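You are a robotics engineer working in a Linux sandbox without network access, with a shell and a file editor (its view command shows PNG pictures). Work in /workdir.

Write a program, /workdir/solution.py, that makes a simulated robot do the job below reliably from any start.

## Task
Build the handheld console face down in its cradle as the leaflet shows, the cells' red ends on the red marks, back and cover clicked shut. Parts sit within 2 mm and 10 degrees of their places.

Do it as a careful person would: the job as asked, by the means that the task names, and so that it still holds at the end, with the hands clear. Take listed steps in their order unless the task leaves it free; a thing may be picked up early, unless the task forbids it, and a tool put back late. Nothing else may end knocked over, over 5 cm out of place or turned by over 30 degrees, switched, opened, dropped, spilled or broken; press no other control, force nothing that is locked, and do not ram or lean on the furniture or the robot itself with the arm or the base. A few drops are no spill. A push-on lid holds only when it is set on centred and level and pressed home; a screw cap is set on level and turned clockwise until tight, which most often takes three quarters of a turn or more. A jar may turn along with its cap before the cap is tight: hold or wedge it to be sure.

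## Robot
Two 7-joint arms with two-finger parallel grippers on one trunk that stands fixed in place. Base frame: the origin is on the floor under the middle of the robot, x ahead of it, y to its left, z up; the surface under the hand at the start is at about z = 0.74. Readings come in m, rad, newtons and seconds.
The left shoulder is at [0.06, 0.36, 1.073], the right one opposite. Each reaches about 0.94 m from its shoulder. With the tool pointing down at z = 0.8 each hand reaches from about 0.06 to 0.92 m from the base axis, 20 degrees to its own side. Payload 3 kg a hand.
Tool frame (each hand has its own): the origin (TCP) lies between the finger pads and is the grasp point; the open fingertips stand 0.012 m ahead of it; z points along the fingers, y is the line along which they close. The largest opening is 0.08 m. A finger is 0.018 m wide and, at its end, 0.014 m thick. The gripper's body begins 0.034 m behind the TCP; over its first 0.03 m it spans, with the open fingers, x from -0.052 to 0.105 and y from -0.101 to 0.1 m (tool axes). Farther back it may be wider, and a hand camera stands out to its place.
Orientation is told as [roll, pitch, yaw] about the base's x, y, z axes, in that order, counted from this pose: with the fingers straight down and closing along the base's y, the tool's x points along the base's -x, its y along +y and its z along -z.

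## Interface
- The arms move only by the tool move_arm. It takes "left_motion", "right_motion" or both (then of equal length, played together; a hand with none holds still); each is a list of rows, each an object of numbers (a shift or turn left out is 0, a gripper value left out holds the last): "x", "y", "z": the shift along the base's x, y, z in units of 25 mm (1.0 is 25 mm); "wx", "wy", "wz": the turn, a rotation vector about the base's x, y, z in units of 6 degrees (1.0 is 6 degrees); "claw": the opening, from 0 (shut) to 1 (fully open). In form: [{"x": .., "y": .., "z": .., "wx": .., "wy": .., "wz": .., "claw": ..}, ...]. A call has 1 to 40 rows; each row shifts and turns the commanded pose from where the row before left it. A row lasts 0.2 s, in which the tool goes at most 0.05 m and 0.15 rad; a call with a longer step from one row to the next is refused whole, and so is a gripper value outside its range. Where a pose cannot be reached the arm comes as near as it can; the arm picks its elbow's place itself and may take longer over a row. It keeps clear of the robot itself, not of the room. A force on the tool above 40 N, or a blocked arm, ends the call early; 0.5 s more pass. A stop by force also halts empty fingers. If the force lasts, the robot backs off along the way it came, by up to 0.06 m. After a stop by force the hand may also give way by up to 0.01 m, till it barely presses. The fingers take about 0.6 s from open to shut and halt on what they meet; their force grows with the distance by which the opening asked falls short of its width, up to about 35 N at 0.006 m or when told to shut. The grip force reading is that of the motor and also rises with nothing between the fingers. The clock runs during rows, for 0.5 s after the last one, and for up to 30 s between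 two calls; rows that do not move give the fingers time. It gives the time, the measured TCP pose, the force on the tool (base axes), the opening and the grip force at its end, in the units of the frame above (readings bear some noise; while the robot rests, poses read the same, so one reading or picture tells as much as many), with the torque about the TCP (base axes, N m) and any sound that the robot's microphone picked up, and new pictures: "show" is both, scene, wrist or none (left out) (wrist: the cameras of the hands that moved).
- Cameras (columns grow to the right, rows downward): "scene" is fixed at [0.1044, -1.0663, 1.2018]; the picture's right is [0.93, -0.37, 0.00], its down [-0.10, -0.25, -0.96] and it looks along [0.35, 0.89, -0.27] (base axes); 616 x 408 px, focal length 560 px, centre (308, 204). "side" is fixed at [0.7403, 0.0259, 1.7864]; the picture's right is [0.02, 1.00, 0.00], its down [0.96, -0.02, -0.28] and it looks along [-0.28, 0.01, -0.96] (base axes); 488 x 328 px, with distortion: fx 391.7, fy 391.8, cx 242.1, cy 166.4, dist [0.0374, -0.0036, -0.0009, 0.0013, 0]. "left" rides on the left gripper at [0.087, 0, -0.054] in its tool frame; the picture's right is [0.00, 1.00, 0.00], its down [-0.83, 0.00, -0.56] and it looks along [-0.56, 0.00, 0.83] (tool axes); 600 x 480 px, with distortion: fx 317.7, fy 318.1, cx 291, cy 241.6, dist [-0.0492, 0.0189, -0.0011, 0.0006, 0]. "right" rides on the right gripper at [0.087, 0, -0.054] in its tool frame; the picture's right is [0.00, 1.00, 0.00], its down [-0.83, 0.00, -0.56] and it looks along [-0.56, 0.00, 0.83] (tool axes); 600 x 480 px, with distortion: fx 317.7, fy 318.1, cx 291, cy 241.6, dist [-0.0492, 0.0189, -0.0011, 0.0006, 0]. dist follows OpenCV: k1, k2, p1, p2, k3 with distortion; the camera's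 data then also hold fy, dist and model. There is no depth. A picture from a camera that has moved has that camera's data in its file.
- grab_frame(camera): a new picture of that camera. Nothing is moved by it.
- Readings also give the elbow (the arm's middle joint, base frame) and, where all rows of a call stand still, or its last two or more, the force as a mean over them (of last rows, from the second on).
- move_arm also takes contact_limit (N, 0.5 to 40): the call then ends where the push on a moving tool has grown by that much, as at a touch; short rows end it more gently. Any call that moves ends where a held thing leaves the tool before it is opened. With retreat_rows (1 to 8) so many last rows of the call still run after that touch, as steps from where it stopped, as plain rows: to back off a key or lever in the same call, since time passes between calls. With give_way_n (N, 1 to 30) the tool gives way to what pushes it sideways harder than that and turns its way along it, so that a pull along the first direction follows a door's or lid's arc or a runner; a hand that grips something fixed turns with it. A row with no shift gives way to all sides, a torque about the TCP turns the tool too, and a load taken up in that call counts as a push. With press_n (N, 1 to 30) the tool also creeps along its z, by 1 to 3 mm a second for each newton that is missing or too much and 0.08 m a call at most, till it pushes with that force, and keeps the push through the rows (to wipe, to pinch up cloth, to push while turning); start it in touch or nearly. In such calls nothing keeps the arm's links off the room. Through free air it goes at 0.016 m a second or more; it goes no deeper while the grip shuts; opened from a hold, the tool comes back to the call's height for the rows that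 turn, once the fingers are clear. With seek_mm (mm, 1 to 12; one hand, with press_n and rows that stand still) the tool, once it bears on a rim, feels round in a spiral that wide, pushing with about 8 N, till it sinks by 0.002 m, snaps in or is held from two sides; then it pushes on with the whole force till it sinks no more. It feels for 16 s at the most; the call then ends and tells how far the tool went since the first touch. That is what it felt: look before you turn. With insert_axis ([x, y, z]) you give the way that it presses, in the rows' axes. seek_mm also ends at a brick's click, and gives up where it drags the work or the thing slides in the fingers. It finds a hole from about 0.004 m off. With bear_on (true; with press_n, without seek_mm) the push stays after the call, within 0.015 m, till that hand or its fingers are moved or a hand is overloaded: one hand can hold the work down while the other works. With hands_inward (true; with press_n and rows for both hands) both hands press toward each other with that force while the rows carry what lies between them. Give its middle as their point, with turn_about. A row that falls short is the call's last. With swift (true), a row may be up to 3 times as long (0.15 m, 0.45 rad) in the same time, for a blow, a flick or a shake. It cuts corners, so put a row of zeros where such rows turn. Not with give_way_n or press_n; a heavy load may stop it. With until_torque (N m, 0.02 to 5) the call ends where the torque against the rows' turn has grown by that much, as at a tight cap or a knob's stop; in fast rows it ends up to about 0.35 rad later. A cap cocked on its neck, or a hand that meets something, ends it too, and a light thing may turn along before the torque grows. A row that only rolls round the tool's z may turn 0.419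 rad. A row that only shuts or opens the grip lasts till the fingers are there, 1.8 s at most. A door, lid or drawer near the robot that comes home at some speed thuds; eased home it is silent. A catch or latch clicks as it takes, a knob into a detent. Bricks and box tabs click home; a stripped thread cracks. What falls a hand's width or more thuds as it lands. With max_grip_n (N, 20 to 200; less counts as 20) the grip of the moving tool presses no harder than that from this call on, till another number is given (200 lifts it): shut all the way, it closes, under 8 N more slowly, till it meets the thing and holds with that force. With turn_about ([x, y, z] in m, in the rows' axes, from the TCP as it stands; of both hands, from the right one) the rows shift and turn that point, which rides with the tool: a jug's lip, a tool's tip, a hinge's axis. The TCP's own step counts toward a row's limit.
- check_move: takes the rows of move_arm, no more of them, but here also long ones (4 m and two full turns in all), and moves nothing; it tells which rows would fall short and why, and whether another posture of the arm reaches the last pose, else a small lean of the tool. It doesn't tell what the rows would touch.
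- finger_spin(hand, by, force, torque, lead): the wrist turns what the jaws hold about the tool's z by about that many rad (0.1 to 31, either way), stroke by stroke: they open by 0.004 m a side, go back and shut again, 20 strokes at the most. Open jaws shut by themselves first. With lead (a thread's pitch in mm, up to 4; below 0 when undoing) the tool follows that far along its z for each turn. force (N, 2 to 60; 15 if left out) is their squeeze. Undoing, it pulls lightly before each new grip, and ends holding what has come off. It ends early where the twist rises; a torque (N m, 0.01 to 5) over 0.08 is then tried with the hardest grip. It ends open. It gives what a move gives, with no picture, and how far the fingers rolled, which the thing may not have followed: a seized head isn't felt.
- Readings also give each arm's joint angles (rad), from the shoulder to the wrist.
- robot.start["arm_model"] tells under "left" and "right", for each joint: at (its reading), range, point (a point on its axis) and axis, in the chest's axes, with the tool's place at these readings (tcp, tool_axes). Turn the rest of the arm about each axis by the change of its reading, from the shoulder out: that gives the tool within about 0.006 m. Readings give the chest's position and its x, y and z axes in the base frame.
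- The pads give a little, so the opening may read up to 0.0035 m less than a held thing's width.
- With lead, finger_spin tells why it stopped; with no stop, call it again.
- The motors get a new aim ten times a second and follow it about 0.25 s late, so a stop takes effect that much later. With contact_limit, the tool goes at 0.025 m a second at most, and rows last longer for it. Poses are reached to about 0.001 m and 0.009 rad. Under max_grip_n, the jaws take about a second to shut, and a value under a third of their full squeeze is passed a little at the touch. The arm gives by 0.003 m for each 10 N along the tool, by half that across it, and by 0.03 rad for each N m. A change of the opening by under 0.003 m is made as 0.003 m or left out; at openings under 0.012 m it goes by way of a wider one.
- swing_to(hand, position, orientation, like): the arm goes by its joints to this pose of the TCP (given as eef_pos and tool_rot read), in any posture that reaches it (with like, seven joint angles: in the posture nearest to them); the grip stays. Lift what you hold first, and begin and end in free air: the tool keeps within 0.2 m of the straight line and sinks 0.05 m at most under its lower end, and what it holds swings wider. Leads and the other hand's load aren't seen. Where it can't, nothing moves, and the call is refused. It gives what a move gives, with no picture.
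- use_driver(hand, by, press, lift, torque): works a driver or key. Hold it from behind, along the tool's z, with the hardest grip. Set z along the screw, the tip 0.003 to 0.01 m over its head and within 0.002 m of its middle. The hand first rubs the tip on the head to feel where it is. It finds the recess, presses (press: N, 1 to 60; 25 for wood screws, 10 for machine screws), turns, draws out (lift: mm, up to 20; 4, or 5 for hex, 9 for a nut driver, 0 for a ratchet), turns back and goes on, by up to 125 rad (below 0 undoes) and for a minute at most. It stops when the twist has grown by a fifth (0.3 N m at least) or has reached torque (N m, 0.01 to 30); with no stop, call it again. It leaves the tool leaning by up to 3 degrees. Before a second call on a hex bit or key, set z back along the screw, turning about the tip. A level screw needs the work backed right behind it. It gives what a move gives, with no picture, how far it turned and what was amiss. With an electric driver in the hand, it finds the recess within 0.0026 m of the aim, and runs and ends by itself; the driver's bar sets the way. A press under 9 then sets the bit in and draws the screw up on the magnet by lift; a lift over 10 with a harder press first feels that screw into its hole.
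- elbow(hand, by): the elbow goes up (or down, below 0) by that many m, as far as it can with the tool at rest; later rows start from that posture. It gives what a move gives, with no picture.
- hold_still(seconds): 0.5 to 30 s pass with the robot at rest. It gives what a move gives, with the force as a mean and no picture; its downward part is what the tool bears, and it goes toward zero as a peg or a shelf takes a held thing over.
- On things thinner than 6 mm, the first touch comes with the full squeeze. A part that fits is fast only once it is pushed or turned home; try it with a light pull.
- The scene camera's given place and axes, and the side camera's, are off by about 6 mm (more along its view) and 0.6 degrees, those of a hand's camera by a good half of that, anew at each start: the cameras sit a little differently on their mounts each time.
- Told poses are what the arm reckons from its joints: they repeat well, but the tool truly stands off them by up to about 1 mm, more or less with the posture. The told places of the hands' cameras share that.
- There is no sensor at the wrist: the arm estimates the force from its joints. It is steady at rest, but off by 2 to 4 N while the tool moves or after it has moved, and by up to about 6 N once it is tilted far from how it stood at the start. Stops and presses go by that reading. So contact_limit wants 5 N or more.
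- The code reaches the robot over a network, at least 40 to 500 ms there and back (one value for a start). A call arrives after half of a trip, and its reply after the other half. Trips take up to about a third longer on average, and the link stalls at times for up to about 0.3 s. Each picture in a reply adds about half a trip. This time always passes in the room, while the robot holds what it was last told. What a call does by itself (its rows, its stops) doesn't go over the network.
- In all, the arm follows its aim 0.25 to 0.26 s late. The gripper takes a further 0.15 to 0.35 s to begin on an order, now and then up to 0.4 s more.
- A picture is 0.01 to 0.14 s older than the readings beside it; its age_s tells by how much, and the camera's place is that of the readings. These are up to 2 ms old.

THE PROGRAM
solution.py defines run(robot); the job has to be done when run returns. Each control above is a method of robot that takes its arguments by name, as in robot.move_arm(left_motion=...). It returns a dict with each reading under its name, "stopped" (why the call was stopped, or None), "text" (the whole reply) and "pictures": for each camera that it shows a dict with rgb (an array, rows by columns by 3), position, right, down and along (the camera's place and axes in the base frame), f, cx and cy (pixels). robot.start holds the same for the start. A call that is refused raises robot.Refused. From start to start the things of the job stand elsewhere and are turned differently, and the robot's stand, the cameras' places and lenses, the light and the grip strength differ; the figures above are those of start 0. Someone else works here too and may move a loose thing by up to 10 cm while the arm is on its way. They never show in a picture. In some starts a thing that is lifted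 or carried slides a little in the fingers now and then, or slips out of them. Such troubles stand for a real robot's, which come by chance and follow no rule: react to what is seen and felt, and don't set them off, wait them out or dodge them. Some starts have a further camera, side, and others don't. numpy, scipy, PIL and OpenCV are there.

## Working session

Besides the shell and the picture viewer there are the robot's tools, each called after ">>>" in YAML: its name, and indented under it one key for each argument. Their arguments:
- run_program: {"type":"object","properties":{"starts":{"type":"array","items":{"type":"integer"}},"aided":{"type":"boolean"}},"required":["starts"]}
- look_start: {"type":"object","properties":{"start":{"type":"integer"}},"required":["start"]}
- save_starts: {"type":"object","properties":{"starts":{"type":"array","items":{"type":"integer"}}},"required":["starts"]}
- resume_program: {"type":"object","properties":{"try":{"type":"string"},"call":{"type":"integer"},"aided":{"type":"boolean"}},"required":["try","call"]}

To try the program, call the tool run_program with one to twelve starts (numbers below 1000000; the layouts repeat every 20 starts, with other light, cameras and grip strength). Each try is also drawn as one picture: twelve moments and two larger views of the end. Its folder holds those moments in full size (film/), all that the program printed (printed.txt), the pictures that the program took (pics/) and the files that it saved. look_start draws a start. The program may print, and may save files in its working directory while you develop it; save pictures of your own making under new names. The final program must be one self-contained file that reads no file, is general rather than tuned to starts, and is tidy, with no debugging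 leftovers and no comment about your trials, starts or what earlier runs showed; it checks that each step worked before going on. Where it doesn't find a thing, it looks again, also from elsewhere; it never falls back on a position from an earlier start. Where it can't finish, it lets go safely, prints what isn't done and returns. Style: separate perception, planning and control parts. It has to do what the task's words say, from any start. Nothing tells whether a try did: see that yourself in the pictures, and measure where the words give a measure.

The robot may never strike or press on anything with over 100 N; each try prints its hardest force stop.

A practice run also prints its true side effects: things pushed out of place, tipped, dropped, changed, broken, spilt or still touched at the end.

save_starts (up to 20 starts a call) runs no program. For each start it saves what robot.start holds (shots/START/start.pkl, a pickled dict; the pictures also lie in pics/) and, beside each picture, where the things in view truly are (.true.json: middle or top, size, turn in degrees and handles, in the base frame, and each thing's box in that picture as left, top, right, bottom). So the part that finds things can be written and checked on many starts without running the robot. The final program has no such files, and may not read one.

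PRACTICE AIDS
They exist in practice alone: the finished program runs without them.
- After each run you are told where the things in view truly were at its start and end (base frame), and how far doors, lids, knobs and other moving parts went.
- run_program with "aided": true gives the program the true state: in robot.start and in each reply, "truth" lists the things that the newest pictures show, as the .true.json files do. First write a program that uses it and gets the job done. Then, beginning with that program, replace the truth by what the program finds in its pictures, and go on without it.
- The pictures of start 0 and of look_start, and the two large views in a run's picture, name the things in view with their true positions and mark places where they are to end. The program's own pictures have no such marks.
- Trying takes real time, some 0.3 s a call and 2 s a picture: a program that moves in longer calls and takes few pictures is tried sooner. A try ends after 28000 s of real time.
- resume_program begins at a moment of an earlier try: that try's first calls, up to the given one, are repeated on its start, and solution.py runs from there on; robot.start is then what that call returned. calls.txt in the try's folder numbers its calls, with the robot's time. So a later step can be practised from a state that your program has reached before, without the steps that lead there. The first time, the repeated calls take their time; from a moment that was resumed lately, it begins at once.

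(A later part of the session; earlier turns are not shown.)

```bash
cd /workdir; ls; wc -l src/*.py; ls runs 2>/dev/null | tail -5; cat tools/build.py
```

```text
data
exp
pics
runs
shots
solution.py
src
start0
tools
view
   215 src/a_geom.py
   182 src/b_models.py
    27 src/c_hand.py
   228 src/d_vision.py
    51 src/dev_kit.py
   134 src/dev_view.py
   445 src/e_find.py
   383 src/f_plan.py
   221 src/g_control.py
   185 src/h_scout.py
   262 src/i_job.py
  2333 total
031_start67
031_start68
031_start69
031_start70
031_start71
import sys,glob,re,os
# build.py [experiment.py]: joins src/[a-z]_*.py (and an experiment) into solution.py; without one, #dev lines are dropped
os.chdir('/workdir')
files=sorted(glob.glob('src/[a-z]_*.py'))
dev=len(sys.argv)>1
if dev: files+=['src/dev_kit.py']+sys.argv[1:]
out=[]
for f in files:
    t=re.sub(r'^from ([a-z]_\w+|dev_kit) import \*\n','',open(f).read(),flags=re.M)
    if not dev: t=re.sub(r'^.*#dev\n','',t,flags=re.M)
    out.append(t.strip('\n'))
open('solution.py','w').write('\n\n\n'.join(out)+'\n')
compile(open('solution.py').read(),'solution.py','exec')
print('built',sum(o.count('\n')+3 for o in out),'lines')
```

```bash
cd /workdir; cat src/a_geom.py src/b_models.py src/c_hand.py
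```

```text
from collections import namedtuple
from copy import copy
from functools import cached_property, lru_cache
from itertools import islice, product

import cv2
import numpy as np
from scipy.spatial import ConvexHull
from scipy.spatial.transform import Rotation

# ======================================================================
# Geometry. Lengths are in mm, angles in degrees, poses are 4 x 4 matrices.
# ======================================================================

EX, EY, EZ = np.eye(3)


def unit(v):
    return v / np.linalg.norm(v, axis=-1, keepdims=True)


def frame(position=(0, 0, 0), axes=np.eye(3)):
    pose = np.eye(4)
    pose[:3, :3], pose[:3, 3] = axes, position
    return pose


def turn(axis, degrees):
    return frame(axes=Rotation.from_rotvec(np.radians(degrees) * np.asarray(axis, float)).as_matrix())


def level(x, y, z, yaw=0.0):
    return frame((x, y, z)) @ turn(EZ, yaw)


def inverse(pose):
    return frame(-pose[:3, :3].T @ pose[:3, 3], pose[:3, :3].T)


def carry(pose, points):
    return np.asarray(points, float) @ pose[:3, :3].T + pose[:3, 3]


def shifted(pose, by):
    return frame(pose[:3, 3] + by, pose[:3, :3])


def nudged(pose, twist):
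    """The pose shifted by twist[:3] and turned about its own origin by twist[3:] (rad)."""
    return frame(pose[:3, 3] + twist[:3], Rotation.from_rotvec(twist[3:]).as_matrix() @ pose[:3, :3])


def twist_between(a, b):
    return np.r_[b[:3, 3] - a[:3, 3], Rotation.from_matrix(b[:3, :3] @ a[:3, :3].T).as_rotvec()]


def gap_between(a, b):
    """Distance and angle from one pose to another."""
    twist = twist_between(a, b)
    return np.linalg.norm(twist[:3]), np.degrees(np.linalg.norm(twist[3:]))


def yaw_of(pose):
    return np.degrees(np.arctan2(pose[1, 0] - pose[0, 1], pose[0, 0] + pose[1, 1]))


def tilt_of(pose):
    return np.degrees(np.arccos(np.clip(pose[2, 2], -1, 1)))


def wrap(degrees):
    return (degrees + 180) % 360 - 180


class Solid:
    """A box, or a cylinder round its z. Its role is 'body', 'hole' or 'print'."""

    def __init__(self, pose, half, is_round=False, role='body'):
        self.pose, self.half, self.is_round, self.role = pose, np.array(half, float), is_round, role

    def moved(self, pose):
        return Solid(pose @ self.pose, self.half, self.is_round, self.role)

    def distance(self, points):
        """Signed distance of points from the surface, below zero inside."""
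        p = (points - self.pose[:3, 3]) @ self.pose[:3, :3]
        if self.is_round:
            q = np.stack([np.hypot(p[..., 0], p[..., 1]) - self.half[0], abs(p[..., 2]) - self.half[2]], -1)
        else:
            q = abs(p) - self.half
        return np.linalg.norm(np.maximum(q, 0), axis=-1) + np.minimum(q.max(-1), 0)

    def pierce(self, starts, rays, margin):
        """How far along each ray it enters and leaves the solid, grown by the margin."""
        starts = (starts - self.pose[:3, 3]) @ self.pose[:3, :3]
        rays = rays @ self.pose[:3, :3] + 1e-7
        half = self.half + margin
        a, b = (-half - starts) / rays, (half - starts) / rays
        enter, leave = np.minimum(a, b).max(-1), np.maximum(a, b).min(-1)
        if self.is_round:
            starts, rays = starts[..., :2], rays[..., :2]
            square = (rays ** 2).sum(-1)
            middle = -(rays * starts).sum(-1) / square
            root = np.sqrt(np.maximum(middle ** 2 - ((starts ** 2).sum(-1) - half[0] ** 2) / square, 0))
            enter, leave = np.maximum(enter, middle - root), np.minimum(leave, middle + root)
        return enter, leave

    def hides(self, points, eye, margin=-0.08):
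        """Which of the points have this solid between themselves and the eye."""
        enter, leave = self.pierce(eye, points - eye, margin)
        return (enter < leave) & (enter < 1) & (leave > 0)

    def edges(self, step):
        """Points along the edges, each with the normals of the two faces that meet there."""
        rows = []
        ends = (-1, 1) if self.role == 'body' else (1,)
        if self.is_round:
            count = max(12, int(2 * np.pi * self.half[0] / step))
            angle = np.arange(count) * 2 * np.pi / count
            out = np.c_[np.cos(angle), np.sin(angle), 0 * angle]
            for s in ends:
                rows.append(np.stack([out * self.half[0] + s * self.half[2] * EZ, out, 0 * out + s * EZ], 1))
        else:
            axes = np.eye(3)
            for i, j, k in ((0, 1, 2), (1, 0, 2), (2, 0, 1))[:3 if self.role == 'body' else 2]:
                count = max(1, int(round(2 * self.half[i] / step)))
                line = ((np.arange(count) + 0.5) * 2 / count - 1)[:, None] * self.half[i] * axes[i]
                for sj in (-1, 1):
                    for sk in ends if k == 2 else (-1, 1):
                        a, b = sj * axes[j], sk * axes[k]
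                        rows.append(np.stack([line + (a + b) * self.half, 0 * line + a, 0 * line + b], 1))
        rows = np.concatenate(rows) @ self.pose[:3, :3].T
        return rows[:, 0] + self.pose[:3, 3], rows[:, 1], rows[:, 2]

    def limbs(self, eye, step):
        """The two outline lines of a cylinder's side, as points and tangents."""
        e = (eye - self.pose[:3, 3]) @ self.pose[:3, :3]
        spread = np.arccos(min(1.0, self.half[0] / max(np.hypot(e[0], e[1]), 1e-6)))
        count = max(1, int(round(2 * self.half[2] / step)))
        line = ((np.arange(count) + 0.5) * 2 / count - 1)[:, None] * self.half[2] * EZ
        angles = np.arctan2(e[1], e[0]) + np.array([-spread, spread])
        points = np.concatenate([line + self.half[0] * np.array([np.cos(a), np.sin(a), 0]) for a in angles])
        return carry(self.pose, points), np.tile(self.pose[:3, 2], (len(points), 1))

    def skin(self, step):
        """Points spread over the surface."""
        grid = np.stack(np.meshgrid(*[np.linspace(-h, h, int(2 * h / step) + 2) for h in self.half]), -1)
        points = grid.reshape(-1, 3)
        points = points[(abs(points) > self.half - 1e-6).any(1)]
        if self.is_round:
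            points[:, :2] *= (abs(points[:, :2]).max(1) / (np.hypot(*points[:, :2].T) + 1e-9))[:, None]
        return carry(self.pose, points)


def box(x, y, z, role='body'):
    """A box from its ranges; a single number r stands for (-r, r)."""
    low, high = np.array([sorted(r) if np.ndim(r) else (-r, r) for r in (x, y, z)], float).T
    return Solid(frame((low + high) / 2), (high - low) / 2, role=role)


def disc(x, y, radius, z, role='body'):
    return Solid(frame((x, y, (z[0] + z[1]) / 2)), (radius, radius, abs(z[1] - z[0]) / 2), True, role)


def rounded_block(x, y, height, radius):
    """The solids of a block whose upper and upright edges are rounded."""
    x, y, z = x - radius, y - radius, height - radius
    solids = [box(x + radius, y, (0, z)), box(x, y + radius, (0, z)), box(x, y, (0, height))]
    for s in (-1, 1):
        solids += [disc(s * x, -z, radius, (-y, y)).moved(turn(EX, -90)), disc(-z, s * y, radius, (-x, x)).moved(turn(EY, 90)),
                   disc(s * x, y, radius, (0, z)), disc(s * x, -y, radius, (0, z))]
    return solids


class Shape:
    """A rigid thing made of solids, with the points on its edges that a camera can follow."""

    def __init__(self, solids, step=1.0):
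        self.solids, self.step = solids, step
        self.bodies = [s for s in solids if s.role == 'body']
        points, tangents = [], []
        for solid in solids:
            p, a, b = solid.edges(step)
            filled = sum(self.contains(p + 0.1 * (i * a + j * b)).astype(int) for i in (-1, 1) for j in (-1, 1))
            real = filled == 2 if solid.role == 'print' else filled % 2 == 1
            points.append(p[real])
            tangents.append(np.cross(a, b)[real])
        self.points, self.tangents = np.concatenate(points), np.concatenate(tangents)
        self.skin = np.concatenate([s.skin(2 * step) for s in self.bodies])
        self.hull = self.skin[ConvexHull(self.skin).vertices]
        self.radius = np.linalg.norm(self.hull - (self.hull.min(0) + self.hull.max(0)) / 2, axis=1).max()

    def contains(self, points):
        inside = np.any([s.distance(points) < 0 for s in self.bodies], 0)
        for solid in self.solids:
            if solid.role == 'hole':
                inside &= solid.distance(points) > 0
        return inside

    def placed(self, pose):
        return [s.moved(pose) for s in self.bodies]

    def squeezed(self, direction, share):
        """The shape with a share of its size along one of its axes."""
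        scale = 1 - (1 - share) * np.round(direction) ** 2
        return Shape([Solid(frame(s.pose[:3, 3] * scale), s.half * (1 if s.is_round else scale), s.is_round, s.role)
                      for s in self.solids], self.step)

    def seen_edges(self, eye):
        """The edge points and tangents that an eye (in the shape's axes) sees."""
        limbs = [s.limbs(eye, self.step) for s in self.bodies if s.is_round]
        points = np.concatenate([self.points] + [p for p, _ in limbs])
        tangents = np.concatenate([self.tangents] + [t for _, t in limbs])
        seen = ~np.any([s.hides(points, eye) for s in self.bodies], 0)
        return points[seen], tangents[seen]
from a_geom import *

# ======================================================================
# The kit and its bench. Each part is drawn as it lies in the finished console,
# with its origin in the middle of its underside; x points to the shoulder keys.
# Seats and fixtures are told from the middle of the front shell's underside.
# ======================================================================

SIDES = (-1, 1)
TABLE, BOARD = -20.0, -6.0
PROJECT_BOARD = box((-185, 125), 360, (TABLE, BOARD))
LEAFLET = box((0, 200), 210, (0, 330)).moved(frame((124, 0, TABLE)) @ turn(EY, 30.3))
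BEYOND_TABLE = box((-3000, -248), 3000, (TABLE, TABLE + 1))
CRADLE = ([box((40.5 * s, 51.3 * s), 14, (BOARD, 8.6)) for s in SIDES]
          + [box(14, (80.8 * s, 91.3 * s), (BOARD, 8.6)) for s in SIDES])
FIXTURES = [box(1500, 1500, (TABLE - 20, TABLE)), PROJECT_BOARD, LEAFLET] + CRADLE


def front_shell_solids():
    solids = [box(40, 80, (0, 2.5)), box((-12, 28), 29, (0, 2.5), 'print'),
              box((-40, -37.5), 80, (0, 13.5)), box((37.5, 40), 40.5, (0, 13.5)),
              box((-12, 20), (-70, -38), (0, 6)), box((-10.5, 19.5), (38, 70), (0, 6)), box((-33, -21), 17, (0, 6)),
              box((-7.9, 15.9), (-58.4, -49.6), (-1, 6), 'hole'), box((-0.4, 8.4), (-65.9, -42.1), (-1, 6), 'hole'),
              disc(-2, 46, 5.3, (-1, 6), 'hole'), disc(11, 62, 5.3, (-1, 6), 'hole'),
              disc(-24.5, 55, 11.5, (0, 6)), disc(-24.5, 55, 9.4, (2.5, 6), 'hole')]
    for s in SIDES:
        solids += [box(40, (77.5 * s, 80 * s), (0, 13.5)), box((37.5, 40), (67.5 * s, 80 * s), (0, 13.5)),
                   box((-29.9, -24.1), (3.1 * s, 12.9 * s), (-1, 6), 'hole'), disc(25.6, 70 * s, 2.55, (0, 13.5)),
                   box((-12, 28), (31.4 * s, 33.3 * s), (0, 6)), box((-16.4, -14.4), (20 * s, 30 * s), (0, 6)),
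                   box((30.4, 32.5), (20 * s, 30 * s), (0, 6)), box((31.3, 33.5), (44 * s, 64 * s), (0, 8)),
                   box((34.3, 36.9), (20 * s, 34 * s), (0, 16.8)), box((-36.9, -34.3), (20 * s, 34 * s), (0, 16.8)),
                   box(8, (74.3 * s, 76.9 * s), (0, 16.8))]
    for y in (30, -60):
        solids += [disc(-25, y, 4, (0, 13.5)), disc(-25, y, 2, (0, 20))]
    for x, y in ((-6.5, 64), (15.5, 44), (-8.5, -41.5), (16.5, -66.5)):
        solids += [disc(x, y, 2.7, (0, 8.2)), disc(x, y, 1.5, (0, 12.6))]
    return solids


FRONT_SHELL = Shape(front_shell_solids(), 1.5)
SHELL_OUTLINE = Shape(FRONT_SHELL.solids[:3] + [box(40, (77.5 * s, 80 * s), (0, 13.5)) for s in SIDES], 2)


def back_shell_solids():
    solids = rounded_block(40, 80, 12, 3.2) + [box((25.2, 34.8), 29.8, (0, 12), 'print'), box(1, 22, (0, 18.5))]
    for s in SIDES:
        solids += [box(18.8, (27.2 * s, 29 * s), (0, 22)), box((-4 * s, -14 * s), (12 * s, 24 * s), (0, 12), 'print')]
        solids += [box((17 * t, 18.8 * t), (10 * s, 29 * s), (0, 22)) for t in SIDES]
    return solids


LETTERING = box((-20, -4), (-70, -42), (26, 26.3))


def pad_solids(holes, domes):
    return ([box(16.5, 17, (0, 2))] + [disc(x, y, 1.9, (-1, 2), 'hole') for x, y in holes]
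            + [disc(x, y, 3.3, (0, 4)) for x, y in domes] + [disc(x, y, 1.9, (0, 4), 'print') for x, y in domes])


class Hold:
    """Two opposite faces of a part that the fingers can pinch.

    The faces lie `width` apart round `middle`; `half` is their half length and half height. The angles are those of
    the closing line from the part's y; without any, it runs along the part's z. The fingertips overlap the faces by
    `bites` (least, most); a thin flange that is bitten deeply catches in the pads' grooves. A soft sheet is only
    squeezed a little, and the fingertips may graze what it lies on.
    """

    def __init__(self, width, middle, half, angles, bites, slides=(0,), soft=False):
        self.width, self.half, self.slides = width, np.array(half), slides
        self.soft = soft
        self.closing, self.graze = (width - 2.5, 1.6) if soft else (0.0, 0.0)
        self.from_above = angles is not None
        self.angles = [angle + flip for angle in (angles if self.from_above else [0]) for flip in (0, 180)]
        self.base = frame(middle) @ turn(EX, 0 if self.from_above else 90)
        self.bite, self.extra = bites[0], bites[1] - bites[0]
        self.spots = [k * self.half * (self.half == max(half)) for k in (0, -0.55, 0.55, -1, 1)[:5 if max(half) > 8 else 1]]


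class Part:
    """A part of the kit. `ways` are its turns that look and fit alike; `colours` tells the least share of each.

    One that clicks `lodges` so high over its seat till it is pushed. At its middle, where that is done, it is `crown` high.
    """

    def __init__(self, name, colours, solids, seat, ways, holds, marks=(), lodges=0.0, crown=None):
        self.name, self.colours, self.seat, self.ways, self.holds, self.marks = name, colours, seat, ways, holds, marks
        self.lodges, self.soft = lodges, holds[0].soft
        self.shape = Shape(solids, 0.8 if max(s.half.max() for s in solids) < 20 else 1.5)
        low, high = self.shape.hull.min(0), self.shape.hull.max(0)
        self.size = np.r_[high[:2] - low[:2], high[2]]
        self.middle, self.crown = self.size[2] / 2 * EZ, crown or self.size[2]
        self.skin = np.r_[self.shape.skin, self.shape.hull[self.shape.hull[:, 2] < low[2] + 0.01] * (1, 1, 0)]
        self.steadiness = 1.0 if self.size[:2].min() > 3 * self.size[2] else 0.1

    @cached_property
    def nips(self):
        """Shallow holds on each solid of the part, for where the fingers cannot get at its proper ones."""
        nips = []
        for solid in self.shape.bodies:
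            x, y, z = solid.half
            across = [(2 * x, (1, z), range(0, 180, 15))] if solid.is_round else [(2 * y, (x, z), [0]), (2 * x, (y, z), [90])]
            for width, half, angles in across + [(2 * z, np.array([x, y]) * (0.7 if solid.is_round else 1), None)]:
                if width < 72:
                    nips.append(Hold(width, (0, 0, 0), half, angles, (1.4, 4), soft=self.soft and width > 10))
                    nips[-1].base = solid.pose @ nips[-1].base
        return nips

    def angle_between(self, a, b):
        """The least turn from one lie of the part to another."""
        likeness = np.einsum('ij,wij->w', a[:3, :3], b[:3, :3] @ self.ways[:, :3, :3]).max()
        return np.degrees(np.arccos(np.clip((likeness - 1) / 2, -1, 1)))

    def upright(self, pose):
        """The same lie of the part, told in the way that leans least."""
        return max((pose @ way for way in self.ways), key=lambda p: round(p[2, 2], 6))


def turns(count, axis=EZ, height=0.0):
    return np.array([frame(height * EZ) @ turn(axis, 360 * k / count) @ frame(-height * EZ) for k in range(count)])


ROUND = turns(24)
ALL_ANGLES = np.arange(0, 180, 7.5)


def kit():
    """The parts in the leaflet's order. The small ones are drawn without the chamfer at their foot."""
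    key = [disc(0, 0, 6.55, (8.2, 10)), disc(0, 0, 4.4, (0.5, 8.2))]
    cross = [disc(0, 0, 14, (8, 10)), box(11.3, 3.85, (1.2, 8)), box(3.85, 11.3, (1.2, 8))]
    shoulder = [box((-4.5, -1.7), 15.35, (1, 10)), box((-1.7, 4.5), 13, (1, 10)),
                box((-2.2, -1.2), 13, (-5, -1), 'print').moved(turn(EX, 180))]
    strip = [box(4.55, 16.05, (8.7, 10)), box(2.5, (3.45, 12.5), (1, 8.7)), box(2.5, (-12.5, -3.45), (1, 8.7))]
    speaker = [disc(0, 0, 9, (0.5, 3)), disc(0, 0, 6.9, (3, 8))]
    screen = [box(22.1, 31.1, (0.4, 5.5)), box((5.1, 22.1), 11, (0, 5.5), 'print')]
    teal = pad_solids([(-11, 10), (11, -10)], [(6.5, 8), (-6.5, -8)])
    purple = pad_solids([(-12.5, 12.5), (12.5, -12.5)], [(8, 0), (-8, 0), (0, 8), (0, -8)])
    circuit = [box(31, 72, (0, 1.6)), box((5.4, 18.9), 27.8, (0, 8.6)),
               disc(-25, 30, 2.4, (-1, 1.6), 'hole'), disc(-25, -60, 2.4, (-1, 1.6), 'hole')]
    cover = rounded_block(22, 32, 18, 2.5) + [box(19.5, 29.5, (-5, 0), 'print').moved(turn(EX, 180))]
    cell = [s.moved(frame((0, 0, 7)) @ turn(EX, -90))
            for s in (disc(0, 0, 6.8, (-25, 23.8)), disc(0, 0, 2.5, (23.8, 25)), disc(0, 0, 6.8, (-25, 11), 'print'))]

    dark, yellow, banded = dict(black=0.3, grey=0), dict(yellow=0.3, orange=0), dict(black=0.3, red=0.06, grey=0)
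    red_end = [('red', (0, 17, 7))]
    by_flange = [Hold(13, (0, 0, 9), (1, 1), ALL_ANGLES, (2.4, 3.4)), Hold(10, (0, 0, 5), (3.5, 3.5), None, (3, 6)),
                 Hold(8.8, (0, 0, 4.35), (1, 3.85), ALL_ANGLES, (2.6, 5))]
    by_sides = [Hold(9, (0, 0, 5), (13, 5), [90], (3, 6)), Hold(31, (-3, 0, 5), (1.5, 5), [0], (4, 8)),
                Hold(26, (1.4, 0, 5), (3.1, 5), [0], (3, 5)), Hold(10, (0, 0, 5), (4.5, 13), None, (3.5, 7))]
    by_edges = [Hold(33, (0, 0, 1), (17, 1), [90], (2.4, 3.2), (0, -4, 4, -8, 8), soft=True),
                Hold(34, (0, 0, 1), (16.5, 1), [0], (2.4, 3.2), (0, -4, 4, -8, 8), soft=True)]
    by_ends = [Hold(50, (0, 0, 7), (2.5, 2.5), [0], (4, 5.5))]
    return [
        Part('blue key', dict(blue=0.3), key, level(-2, 46, -2), ROUND, by_flange),
        Part('red key', dict(red=0.3), key, level(11, 62, -2), ROUND, by_flange),
        Part('cross key', dark, cross, level(4, -54, -2), turns(4),
             [Hold(28, (0, 0, 9), (1, 1), ALL_ANGLES, (2.4, 3.4)), Hold(10, (0, 0, 5), (7, 7), None, (6, 10)),
              Hold(22.6, (0, 0, 4.6), (3.85, 3.4), [0, 90], (3, 6))]),
        Part('left shoulder key', dark, shoulder, level(38.5, 54, 2.7), turns(1), by_sides),
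        Part('right shoulder key', dark, shoulder, level(38.5, -54, 2.7), turns(1), by_sides),
        Part('start key strip', dict(white=0.3, grey=0), strip, level(-27, 0, -2.5), turns(2),
             [Hold(9, (0, 0, 9.25), (16, 0.75), [90], (2.4, 3.4)),
              Hold(32, (0, 0, 9.25), (4.5, 0.75), [0], (2.4, 3.4), (0, -5, 5)),
              Hold(10, (0, 0, 5), (2.5, 12.5), None, (3, 5)), Hold(25, (0, 0, 4.85), (2.5, 3.85), [0], (3, 6))]),
        Part('loudspeaker', dict(black=0.1, grey=0, white=0), speaker, level(-24.5, 55, 3.3), ROUND,
             [Hold(13.8, (0, 0, 5.5), (1, 2.5), ALL_ANGLES, (2.4, 4.2)),
              Hold(18, (0, 0, 1.5), (1, 1.5), ALL_ANGLES, (2.2, 4)), Hold(8, (0, 0, 4), (5.5, 5.5), None, (4, 8))]),
        Part('screen', dict(orange=0.04, tan=0, grey=0, white=0), screen, level(8, 0, 3.3), turns(1),
             [Hold(62, (0, 0, 2.75), (22, 2.75), [0], (2.6, 4.5), (0, -4.5, 4.5)),
              Hold(44, (0, 0, 2.75), (31, 2.75), [90], (2.6, 4.5))]),
        Part('teal pad', dict(teal=0.3), teal, level(4.5, 54, 8.2), turns(2), by_edges),
        Part('purple pad', dict(purple=0.3), purple, level(4, -54, 8.2), turns(2), by_edges),
        Part('circuit board', dict(green=0.3), circuit, level(0, 0, 13.5), turns(1),
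             [Hold(13.5, (12.15, 0, 5.1), (27.8, 3.5), [90], (4, 6)),
              Hold(55.6, (12.15, 0, 5.1), (6.75, 3.5), [0], (4, 6))]),
        Part('back shell', yellow, back_shell_solids(), level(0, 0, 14.3), turns(1),
             [Hold(58, (0, 0, 17), (18, 5), [0], (6.5, 8.5))], lodges=1.2, crown=18.7),
        Part('near cell', banded, cell, level(-9, 0, 26.3), turns(72, EY, 7), by_ends, red_end, lodges=5.6),
        Part('far cell', banded, cell, level(9, 0, 26.3, 180), turns(72, EY, 7), by_ends, red_end, lodges=5.6),
        Part('cover', yellow, cover, level(0, 0, 26.1), turns(2),
             [Hold(44, (0, 0, 9), (32, 9), [90], (10, 13)), Hold(64, (0, 0, 9), (22, 9), [0], (10, 13))],
             lodges=1.2)]
from b_models import *

# ======================================================================
# The hand, in the tool's axes.
# ======================================================================

DOWN = np.diag([-1.0, 1.0, -1.0, 1.0])
TIP = 12.2
FINGER_HALF, FINGER_THICK, FULL_OPENING = 8.75, 14.5, 80.0
LENS = frame((87, 0, -54)) @ turn(EY, -34.2) @ turn(EZ, 90)
PALM = [box(32, 101, (-100, -34)), box((-52, -32), 13, (-80, -40)), box((32, 99), 25, (-85, -47)),
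        box((32, 108), 25, (-85, -62)), disc(0, 0, 65, (-160, -100)), disc(0, 0, 110, (-260, -175))]


def hand_pose(position, yaw=0.0, pitch=0.0):
    """Fingers down; at no yaw the camera is on the robot's side, and pitch raises it."""
    return frame(position) @ turn(EZ, yaw) @ turn(EY, pitch) @ DOWN


def fingertips(inner, outer=None):
    """The room that the fingertips take while they go from one opening to another."""
    outer = inner if outer is None else outer
    return [box(FINGER_HALF, (s * inner / 2, s * (outer / 2 + FINGER_THICK)), (-5.6, TIP)) for s in SIDES]


def shanks(opening):
    return [box(10.5, (s * (opening / 2 + 8), s * (opening / 2 + 27)), (-34, -5.6)) for s in SIDES]
```

```bash
cd /workdir; cat src/g_control.py src/h_scout.py
```

```text
from f_plan import *

# ======================================================================
# Control: the arms.
# ======================================================================


class Setback(Exception):
    """A step did not go as planned; it may be tried again."""


class DeadEnd(Exception):
    """The job cannot go on."""


def rows_through(start, poses):
    twists = (twist_between(a, b) for a, b in zip([start] + poses, poses))
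    return [dict(zip(('x', 'y', 'z', 'wx', 'wy', 'wz'), np.r_[t[:3] / 25, np.degrees(t[3:]) / 6].tolist())) for t in twists]


class Arm:
    """One arm with its gripper and camera. `aim` is where its last order should bring the hand."""

    def __init__(self, robot, side):
        self.robot, self.side = robot, side
        self.offset, self.mount, self.mat_colour, self.clicks = np.zeros(3), LENS, None, 0
        self.read(robot.start)
        self.aim, self.easy_posture = self.pose, self.joints
        self.random = np.random.default_rng(0)

    def order(self, control, **arguments):
        try:
            self.read(control(**arguments))
        except self.robot.Refused as refusal:
            self.aim = self.pose
            raise Setback(str(refusal)) from refusal

    def read(self, reply):
        self.reply = reply
        axes = Rotation.from_euler('xyz', reply[self.side + '_tool_rot']).as_matrix()
        self.pose = frame(1000 * np.array(reply[self.side + '_eef_pos']) + self.offset, axes) @ DOWN
        self.opening = 1000 * reply[self.side + '_gripper_width']
        self.force, self.joints = np.array(reply[self.side + '_force']), list(reply[self.side + '_joint angles'])
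        self.clicks += any(word in str(reply.get('heard')) for word in ('snap', 'click'))
        heard(self, reply)  #dev

    def correct(self, by):
        """Adds a shift to all readings of the hand's place."""
        self.offset, self.pose, self.aim = self.offset + by, shifted(self.pose, by), shifted(self.aim, by)

    def view(self):
        """A picture from where the hand stands."""
        if self.side not in self.reply['pictures']:
            self.play([{}], look=True)
        picture = self.reply['pictures'][self.side]
        axes = Rotation.from_matrix(np.array([picture['right'], picture['down'], picture['along']]).T).as_matrix()
        return View(picture, frame(self.pose[:3, 3], axes @ LENS[:3, :3].T), self.opening, self.mount, self.mat_colour)

    def play(self, rows, look=False, **options):
        """Runs the rows, and tells whether they ran to their end."""
        for first in range(0, len(rows), 40):
            show = 'wrist' if look and first + 40 >= len(rows) else 'none'
            self.order(self.robot.move_arm, **{self.side + '_motion': rows[first:first + 40]}, show=show, **options)
            if self.reply['stopped']:
                self.aim = self.pose
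                return False
        return True

    def path(self, targets, step):
        poses = [self.aim]
        for target in targets:
            if max(gap_between(poses[-1], target)) > 0.01:
                poses += poses_between(self.side, poses[-1], target, step)
        return poses[1:]

    def can_follow(self, targets):
        """Whether the arm could go through the targets without falling short."""
        step = 60
        while len(self.path(targets, step)) > 40:
            step *= 1.3
        rows = rows_through(self.aim, self.path(targets, step))
        return 'fall short' not in self.robot.check_move(**{self.side + '_motion': rows})['text']

    def move(self, *targets, step=40.0, opening=None, rest=1, look=False, gain=0.5, **options):
        """Goes through the targets in straight lines, at step mm a row; tells whether it arrived."""
        rows = rows_through(self.aim, self.path(targets, step)) + [{} for _ in range(rest)] or [{}]
        if opening is not None:
            rows[0]['claw'] = min(1.0, opening / FULL_OPENING)
        self.aim = targets[-1]
        if not self.play(rows, look, **options):
            return False
        distance, angle = gap_between(self.aim, self.pose)
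        arrived = distance < 4 and angle < 2
        self.aim = nudged(self.aim, (gain if arrived else 1.0) * twist_between(self.aim, self.pose))
        if not arrived: log('   SHORT', self.side, self.pose[:3, 3], tw(targets[-1], self.pose), round(swing(self.side, targets[-1])), self.reply[self.side + '_joint angles'])  #dev
        return arrived

    def has_lost(self, width):
        """Whether a thing of this width is gone from between the fingers."""
        return 'left the tool' in (self.reply['stopped'] or '') or self.opening < width - 4.5

    def is_wound_up(self):
        """Whether the upper arm has rolled so far that it nears its stop."""
        return abs(self.joints[2]) > 1.6

    def unwind(self, pose):
        """Swings to a pose in free air, in the posture that the arm began in."""
        log('   UNWIND', self.joints)  #dev
        self.order(self.robot.swing_to, hand=self.side, position=((pose[:3, 3] - self.offset) / 1000).tolist(),
                   orientation=Rotation.from_matrix((pose @ DOWN)[:3, :3]).as_euler('xyz').tolist(), like=self.easy_posture)
        self.aim = self.pose
        log('   to', self.joints, tw(pose, self.pose))  #dev

    def rise(self, by, step=8.0, **options):
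        return self.move(shifted(self.aim, by * EZ), step=step, **options)

    def bear_down(self, by):
        """Orders the hand deeper into what it rests on, which the arm's give turns into a push; gives that push."""
        self.aim = shifted(self.aim, -by * EZ)
        self.play([{'z': -by / 3 / 25}] * 3 + [{}] * 2)
        return self.force[2]

    def settle(self, target, point, slop):
        """Lands on the target again and again, till a point of the hand is within the slop (across, up) of its place."""
        for count in range(14):
            miss = carry(self.pose, point) - carry(target, point)
            if max(np.hypot(*miss[:2]) / slop[0], abs(miss[2]) / slop[1]) < 1 + max(0, count - 6) / 8:
                break
            dither = np.r_[0, 0, 0, np.radians(self.random.uniform(-0.25, 0.25, 2)), 0]
            if not self.move(shifted(target, 2 * EZ), nudged(target, dither), gain=max(0.3, 1 / (count + 2))):
                raise Setback('the hand was stopped')
        log('   settle', count, miss, tw(target, self.pose)[3:])  #dev

    def grip(self, opening, look=False, **options):
        return self.play([{'claw': min(1.0, opening / FULL_OPENING)}, {}, {}], look, **options)

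    def let_go(self, opening):
        """Opens the fingers and rises; fingers that have come to rest round something else are freed of that first."""
        self.grip(opening)
        if self.opening > opening + 1.5:
            self.grip(self.opening + 5)
        self.rise(20)


class Crew:
    """Both arms at the bench. One works while the other is parked."""

    def __init__(self, robot, table_height):
        self.arms = {side: Arm(robot, side) for side in SHOULDER}
        self.arm = self.arms['left']
        self.bench = Bench(level(640, 0, table_height - TABLE))

    def use(self, side):
        if side != self.arm.side:
            self.park()
            self.arm = self.arms[side]
        return self.arm

    def sides(self):
        """The working arm's side, then the other's."""
        return sorted(self.arms, key=lambda side: side != self.arm.side)

    def persist(self, step, tries, goal):
        """Repeats a step till it tells that it is done. After a setback the hand rises clear."""
        reason = 'it did not come right'
        for _ in range(tries):
            try:
                if step():
                    return
            except Setback as setback:
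                log('  SETBACK', setback)  #dev
                reason = setback
                self.arm.rise(20)
        raise DeadEnd(f'could not {goal}: {reason}')

    def park(self):
        pose = hand_pose((400, 1.4 * SHOULDER[self.arm.side][1], self.bench.cradle[2, 3] + 240))
        self.travel(pose)
        if self.arm.is_wound_up():
            self.arm.unwind(pose)

    def stand_clear(self):
        try:
            self.park()
        except Setback as setback:
            print(f'The {self.arm.side} hand is not parked: {setback}.')

    def site(self, solids=()):
        return Site(self.bench.fixed() + self.bench.boxes + list(solids))

    def route(self, start, end, opening=FULL_OPENING, load=NO_LOAD, solids=()):
        """The way between two poses; a long one stays above anything that may have been put on the board."""
        far = np.linalg.norm((start - end)[:2, 3]) > 80 or gap_between(start, end)[1] > 15
        site = self.site(list(solids) + self.bench.placed([box(1500, 1500, (TABLE, 16))]) * bool(far))
        return site.route(self.arm.side, start, end, opening, load)

    def travel(self, pose, solids=(), look=False):
        self.arm.move(*self.route(self.arm.aim, pose, solids=solids), opening=FULL_OPENING, look=look)
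        if self.arm.reply['stopped']:
            raise Setback('the hand met something on its way')

    def go(self, pose, solids=(), look=False):
        """Takes the empty hand to a pose, or as near as it comes; the solids are further things in its way."""
        if self.arm.is_wound_up():
            self.park()
        self.travel(pose, solids, look)

    def view_from(self, pose, solids=()):
        self.go(pose, solids, look=True)
        return self.arm.view()

    def viewpoints(self, target, distance, count, spread=0.0):
        """Poses that show the target, for the working arm if it has good ones, or else for the other."""
        site = self.site()
        options = {side: viewpoints(side, site, arm.aim, target, distance, count, spread) for side, arm in self.arms.items()}

        def worth(side):
            poses = options[side]
            return len(poses) and len(poses) - 3 * (poses[0] @ LENS)[2, 2] + 0.3 * (side == self.arm.side)

        return options[self.use(max(options, key=worth)).side]
from g_control import *

# ======================================================================
# Control: looking round the bench.
# ======================================================================


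def apart(a, b):
    return np.linalg.norm((a - b)[:2])


class Scout:
    """Takes the cameras where they are needed, and keeps the bench's picture up to date."""

    def __init__(self, crew):
        self.crew, self.bench = crew, crew.bench
        self.overview, self.emptied = [], []

    def get_bearings(self):
        """Finds the front shell in its cradle, gauges both cameras on it, and looks over the bench."""
        height = self.bench.cradle[2, 3]
        for side, x, y in (('right', 620, 0), ('left', 620, 120), ('right', 620, -160), ('left', 520, 0)):
            self.crew.use(side)
            likeness, shell = spot_shell(self.crew.view_from(looking(np.array([x, y, height]), 400, 0, 12)), height)
            if likeness > 0.5:
                self.bench.cradle = self.bench.shell = shell
                self.bench.cradle = self.bench.shell = self.gauge('right')
                error = (self.gauge('left') - self.bench.cradle)[:3, 3]
                log('left off by', error)  #dev
                self.crew.arm.correct(-error)
                self.survey()
                return True
        raise Setback('the front shell was not found')

    def gauge(self, side):
        """Measures how an arm's camera is mounted, and gives the shell's pose as that arm reckons it."""
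        arm = self.crew.use(side)
        for distance in (175, 195, 160):
            poses = viewpoints(side, self.crew.site(), arm.aim, carry(self.bench.cradle, 5 * EZ), distance, 6, 0.4)
            views = [self.crew.view_from(pose) for pose in poses]
            shell, arm.mount, support = shell_and_mount(views, self.bench.cradle, LENS)
            if support > 0.3:
                arm.mat_colour = mat_colour(views[0], shell)
                error = self.feel_board(self.clear_place([side])) - BOARD - shell[2, 3]
                log(side, 'shell', shell[:3, 3], round(yaw_of(shell), 2), 'support %.2f' % support, 'touch-vision %.2f' % error, tw(LENS, arm.mount))  #dev
                shell, arm.mount = calibrate(views, FRONT_SHELL, shifted(shell, error * EZ), shifted(arm.mount, -error * EZ),
                                             (3, 3, 2, 2), 0.01)
                log('   then', shell[:3, 3], tw(LENS, arm.mount))  #dev
                return shell
        raise Setback('the front shell could not be measured')

    def feel_board(self, place):
        """The height of the board at a place, felt with shut fingertips."""
        arm = self.crew.arm
        hand = hand_pose(place + TIP * EZ)
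        hand = hand @ turn(EZ, swing(arm.side, hand) / 2)
        self.crew.go(shifted(hand, 55 * EZ))
        arm.grip(0)
        arm.move(shifted(hand, 4 * EZ), step=8, rest=3)
        free = arm.force[2]
        arm.move(shifted(hand, -1 * EZ), step=0.7, gain=0)
        pressed = any(arm.bear_down(2) > free + 4 for _ in range(3))
        height = arm.pose[2, 3] - TIP
        log('   touch', round(height, 2), round(free, 1), arm.force)  #dev
        arm.move(shifted(hand, 55 * EZ), step=15)
        if not pressed:
            raise Setback('the board was not felt')
        return height

    def look_down(self, place, distance, screens=()):
        """A picture of a place from above, or None if no arm can take one."""
        for pose in self.crew.viewpoints(place, distance, 1):
            view = self.crew.view_from(pose)
            self.bench.note(view, screens)
            return view
        return None

    def clear_place(self, sides):
        """A place on the board with nothing round it."""
        side = self.crew.arm.side
        for room in (40, 40, 35, 30, 25, 25):
            place = free_places(self.bench, sides, self.bench.cradle[:3, 3])[0]
            if self.look_down(place, 190) and all(solid.distance(place + 3 * EZ) > room for solid in self.bench.boxes):
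                self.crew.use(side)
                return place
        raise Setback('the board has no free place')

    def survey(self):
        """Looks over the whole bench from above."""
        self.overview, self.emptied = [], []
        for side in self.crew.sides():
            arm = self.crew.use(side)
            for x, y in ((-130, 100), (60, 100), (60, 300), (-130, 300)):
                target = carry(self.bench.cradle, (x, y * np.sign(SHOULDER[side][1]), BOARD))
                for pose in viewpoints(side, self.crew.site(), arm.aim, target, 290, 1):
                    self.overview.append(self.crew.view_from(pose))
                    self.bench.note(self.overview[-1])
        keep('survey', views=self.overview)  #dev

    def leads(self, part):
        """The places where the last survey showed something like the part, the likeliest first."""
        places = []
        for spot in sorted(sum((self.bench.spots(view, part) for view in self.overview), []), key=lambda s: s.doubt):
            if spot.doubt < 1.5 and all(apart(spot.middle, place) > 20 for place in places + self.emptied):
                places.append(spot.middle)
        return places[:4]

    def find(self, part, place, expected, strayed, wary):
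        """The part's pose. It is sought at its likely place first, then ever more closely all over the bench.

        A part that may have strayed is sought in the console too, where less of it shows. A wary search takes more pictures.
        """
        for count, least in ((3 + 2 * wary, 0.45), (5, 0.43), (6, 0.35)):
            mistaken = []
            places = [place] * (place is not None) + [carry(self.bench.shell, 12 * EZ)] * strayed + self.leads(part)
            for number, there in enumerate(places):
                sighting = self.examine(part, there, None if number else expected, count, mistaken, strayed)
                if sighting and sighting.support + 0.1 * sighting.worth + 0.11 * self.bench.on_console(sighting.pose[:3, 3]) > least:
                    return self.bench.rested(part, sighting.pose)
            self.survey()
            strayed = True
        raise DeadEnd(f'the {part.name} was not found')

    def home_in(self, part, place, near_console, mistaken):
        """A picture from over what looks most like the part near a place, and its spot in it; or None."""
        for _ in range(3):
            top = self.look_down(place, 160 + part.shape.radius)
            spots = [spot for spot in (self.bench.spots(top, part, near_console) if top else [])
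                     if spot.doubt < 1.3 + 0.5 * near_console and all(apart(spot.middle, other) > 12 for other in mistaken)]
            spots = [spot for spot in spots if apart(spot.middle, place) < 140]
            if not spots:
                log('  nothing at', place - self.bench.cradle[:3, 3]); keep('nothing', part=part.name, near=near_console, place=place, views=[top] if top else [])  #dev
                return None
            spot = min(spots, key=lambda s: s.doubt + apart(s.middle, place) / 200)
            step, place = apart(spot.middle, place), spot.middle
            if step < 25:
                break
        return top, spot

    def examine(self, part, place, expected, count, mistaken, strayed):
        """The best sighting, from so many sides, of what looks most like the part near a place; or None."""
        radius = part.shape.radius
        near_console = strayed and self.bench.off_console(place) < radius + 15
        found = self.home_in(part, place, near_console, mistaken)
        if not found:
            return None
        top, spot = found
        place, arm = spot.middle, self.crew.arm
        mistaken.append(place)
        poses = self.crew.viewpoints(place, 110 + radius, count + near_console)
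        views, spots = ([top], [spot]) if self.crew.arm is arm else ([], [])
        for pose in poses[len(views):]:
            views.append(self.crew.view_from(pose))
            spots.append(self.bench.spot_at(views[-1], part, place, near_console))
        if sum(map(bool, spots)) < 2 - near_console:
            log('  lost from sight at', place - self.bench.cradle[:3, 3]); keep('lost', part=part.name, views=views, place=place, near=near_console)  #dev
            return None
        sighting = locate(views, spots, part, place, self.bench.blockers(place, radius), expected, near_console)[0]
        self.bench.note(top, part.shape.placed(sighting.pose))
        log('  seen', self.crew.arm.side, carry(inverse(self.bench.shell), sighting.pose[:3, 3]).round(1), 'tilt %.0f doubt %.2f sup %.2f worth %.2f n%d' % (tilt_of(sighting.pose), spot.doubt, sighting.support, sighting.worth, len(views)), off_truth(part, sighting.pose)); keep('seen', part=part.name, views=views, pose=sighting.pose, near=near_console, place=place, expected=expected)  #dev
        return sighting

    def close_pair(self, hand, solids=()):
        """Two pictures taken with the hand turned as at this pose, the second from just over it."""
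        site, side = self.crew.site(solids), self.crew.arm.side

        def lifted(pose):
            return shifted(pose, max(0, 4 - site.headroom(pose)) * EZ)

        near = lifted(hand)
        options = [lifted(near @ frame(step)) for step in ((-55, 0, -15), (-30, 0, -40), (0, 0, -60), (20, 0, -30))]
        far = next((pose for pose in options if in_reach(side, pose) and gap_between(pose, near)[0] < 90), near)
        return [self.crew.view_from(far, solids), self.crew.view_from(near, solids)]

    def look_at_seat(self, part, least):
        """The pose of the part if it shows in or just over its seat with at least so much support, or else None."""
        seat = self.bench.shell @ part.seat
        poses = self.crew.viewpoints(carry(seat, part.size[2] * EZ), 115 + part.shape.radius, 3)
        views = [self.crew.view_from(pose, part.shape.placed(shifted(seat, 15 * EZ))) for pose in poses]
        self.bench.follow_shell(views, part.shape.placed(seat))
        seat = self.bench.shell @ part.seat
        pose, support = pose_near(views, part, seat, self.bench.blockers(seat[:3, 3], part.shape.radius))
        keep('check', part=part.name, views=views, pose=pose, shell=self.bench.shell); error = inverse(seat) @ pose  #dev
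        log('  CHECK', (carry(error, part.middle) - part.middle).round(2), tw(np.eye(4), error)[3:].round(1), '%.2f' % support, 'col %.2f' % colours_shown(views[0], part, pose), off_truth(part, seat))  #dev
        return pose if support > least and colours_shown(views[0], part, pose) > 0.55 else None
```

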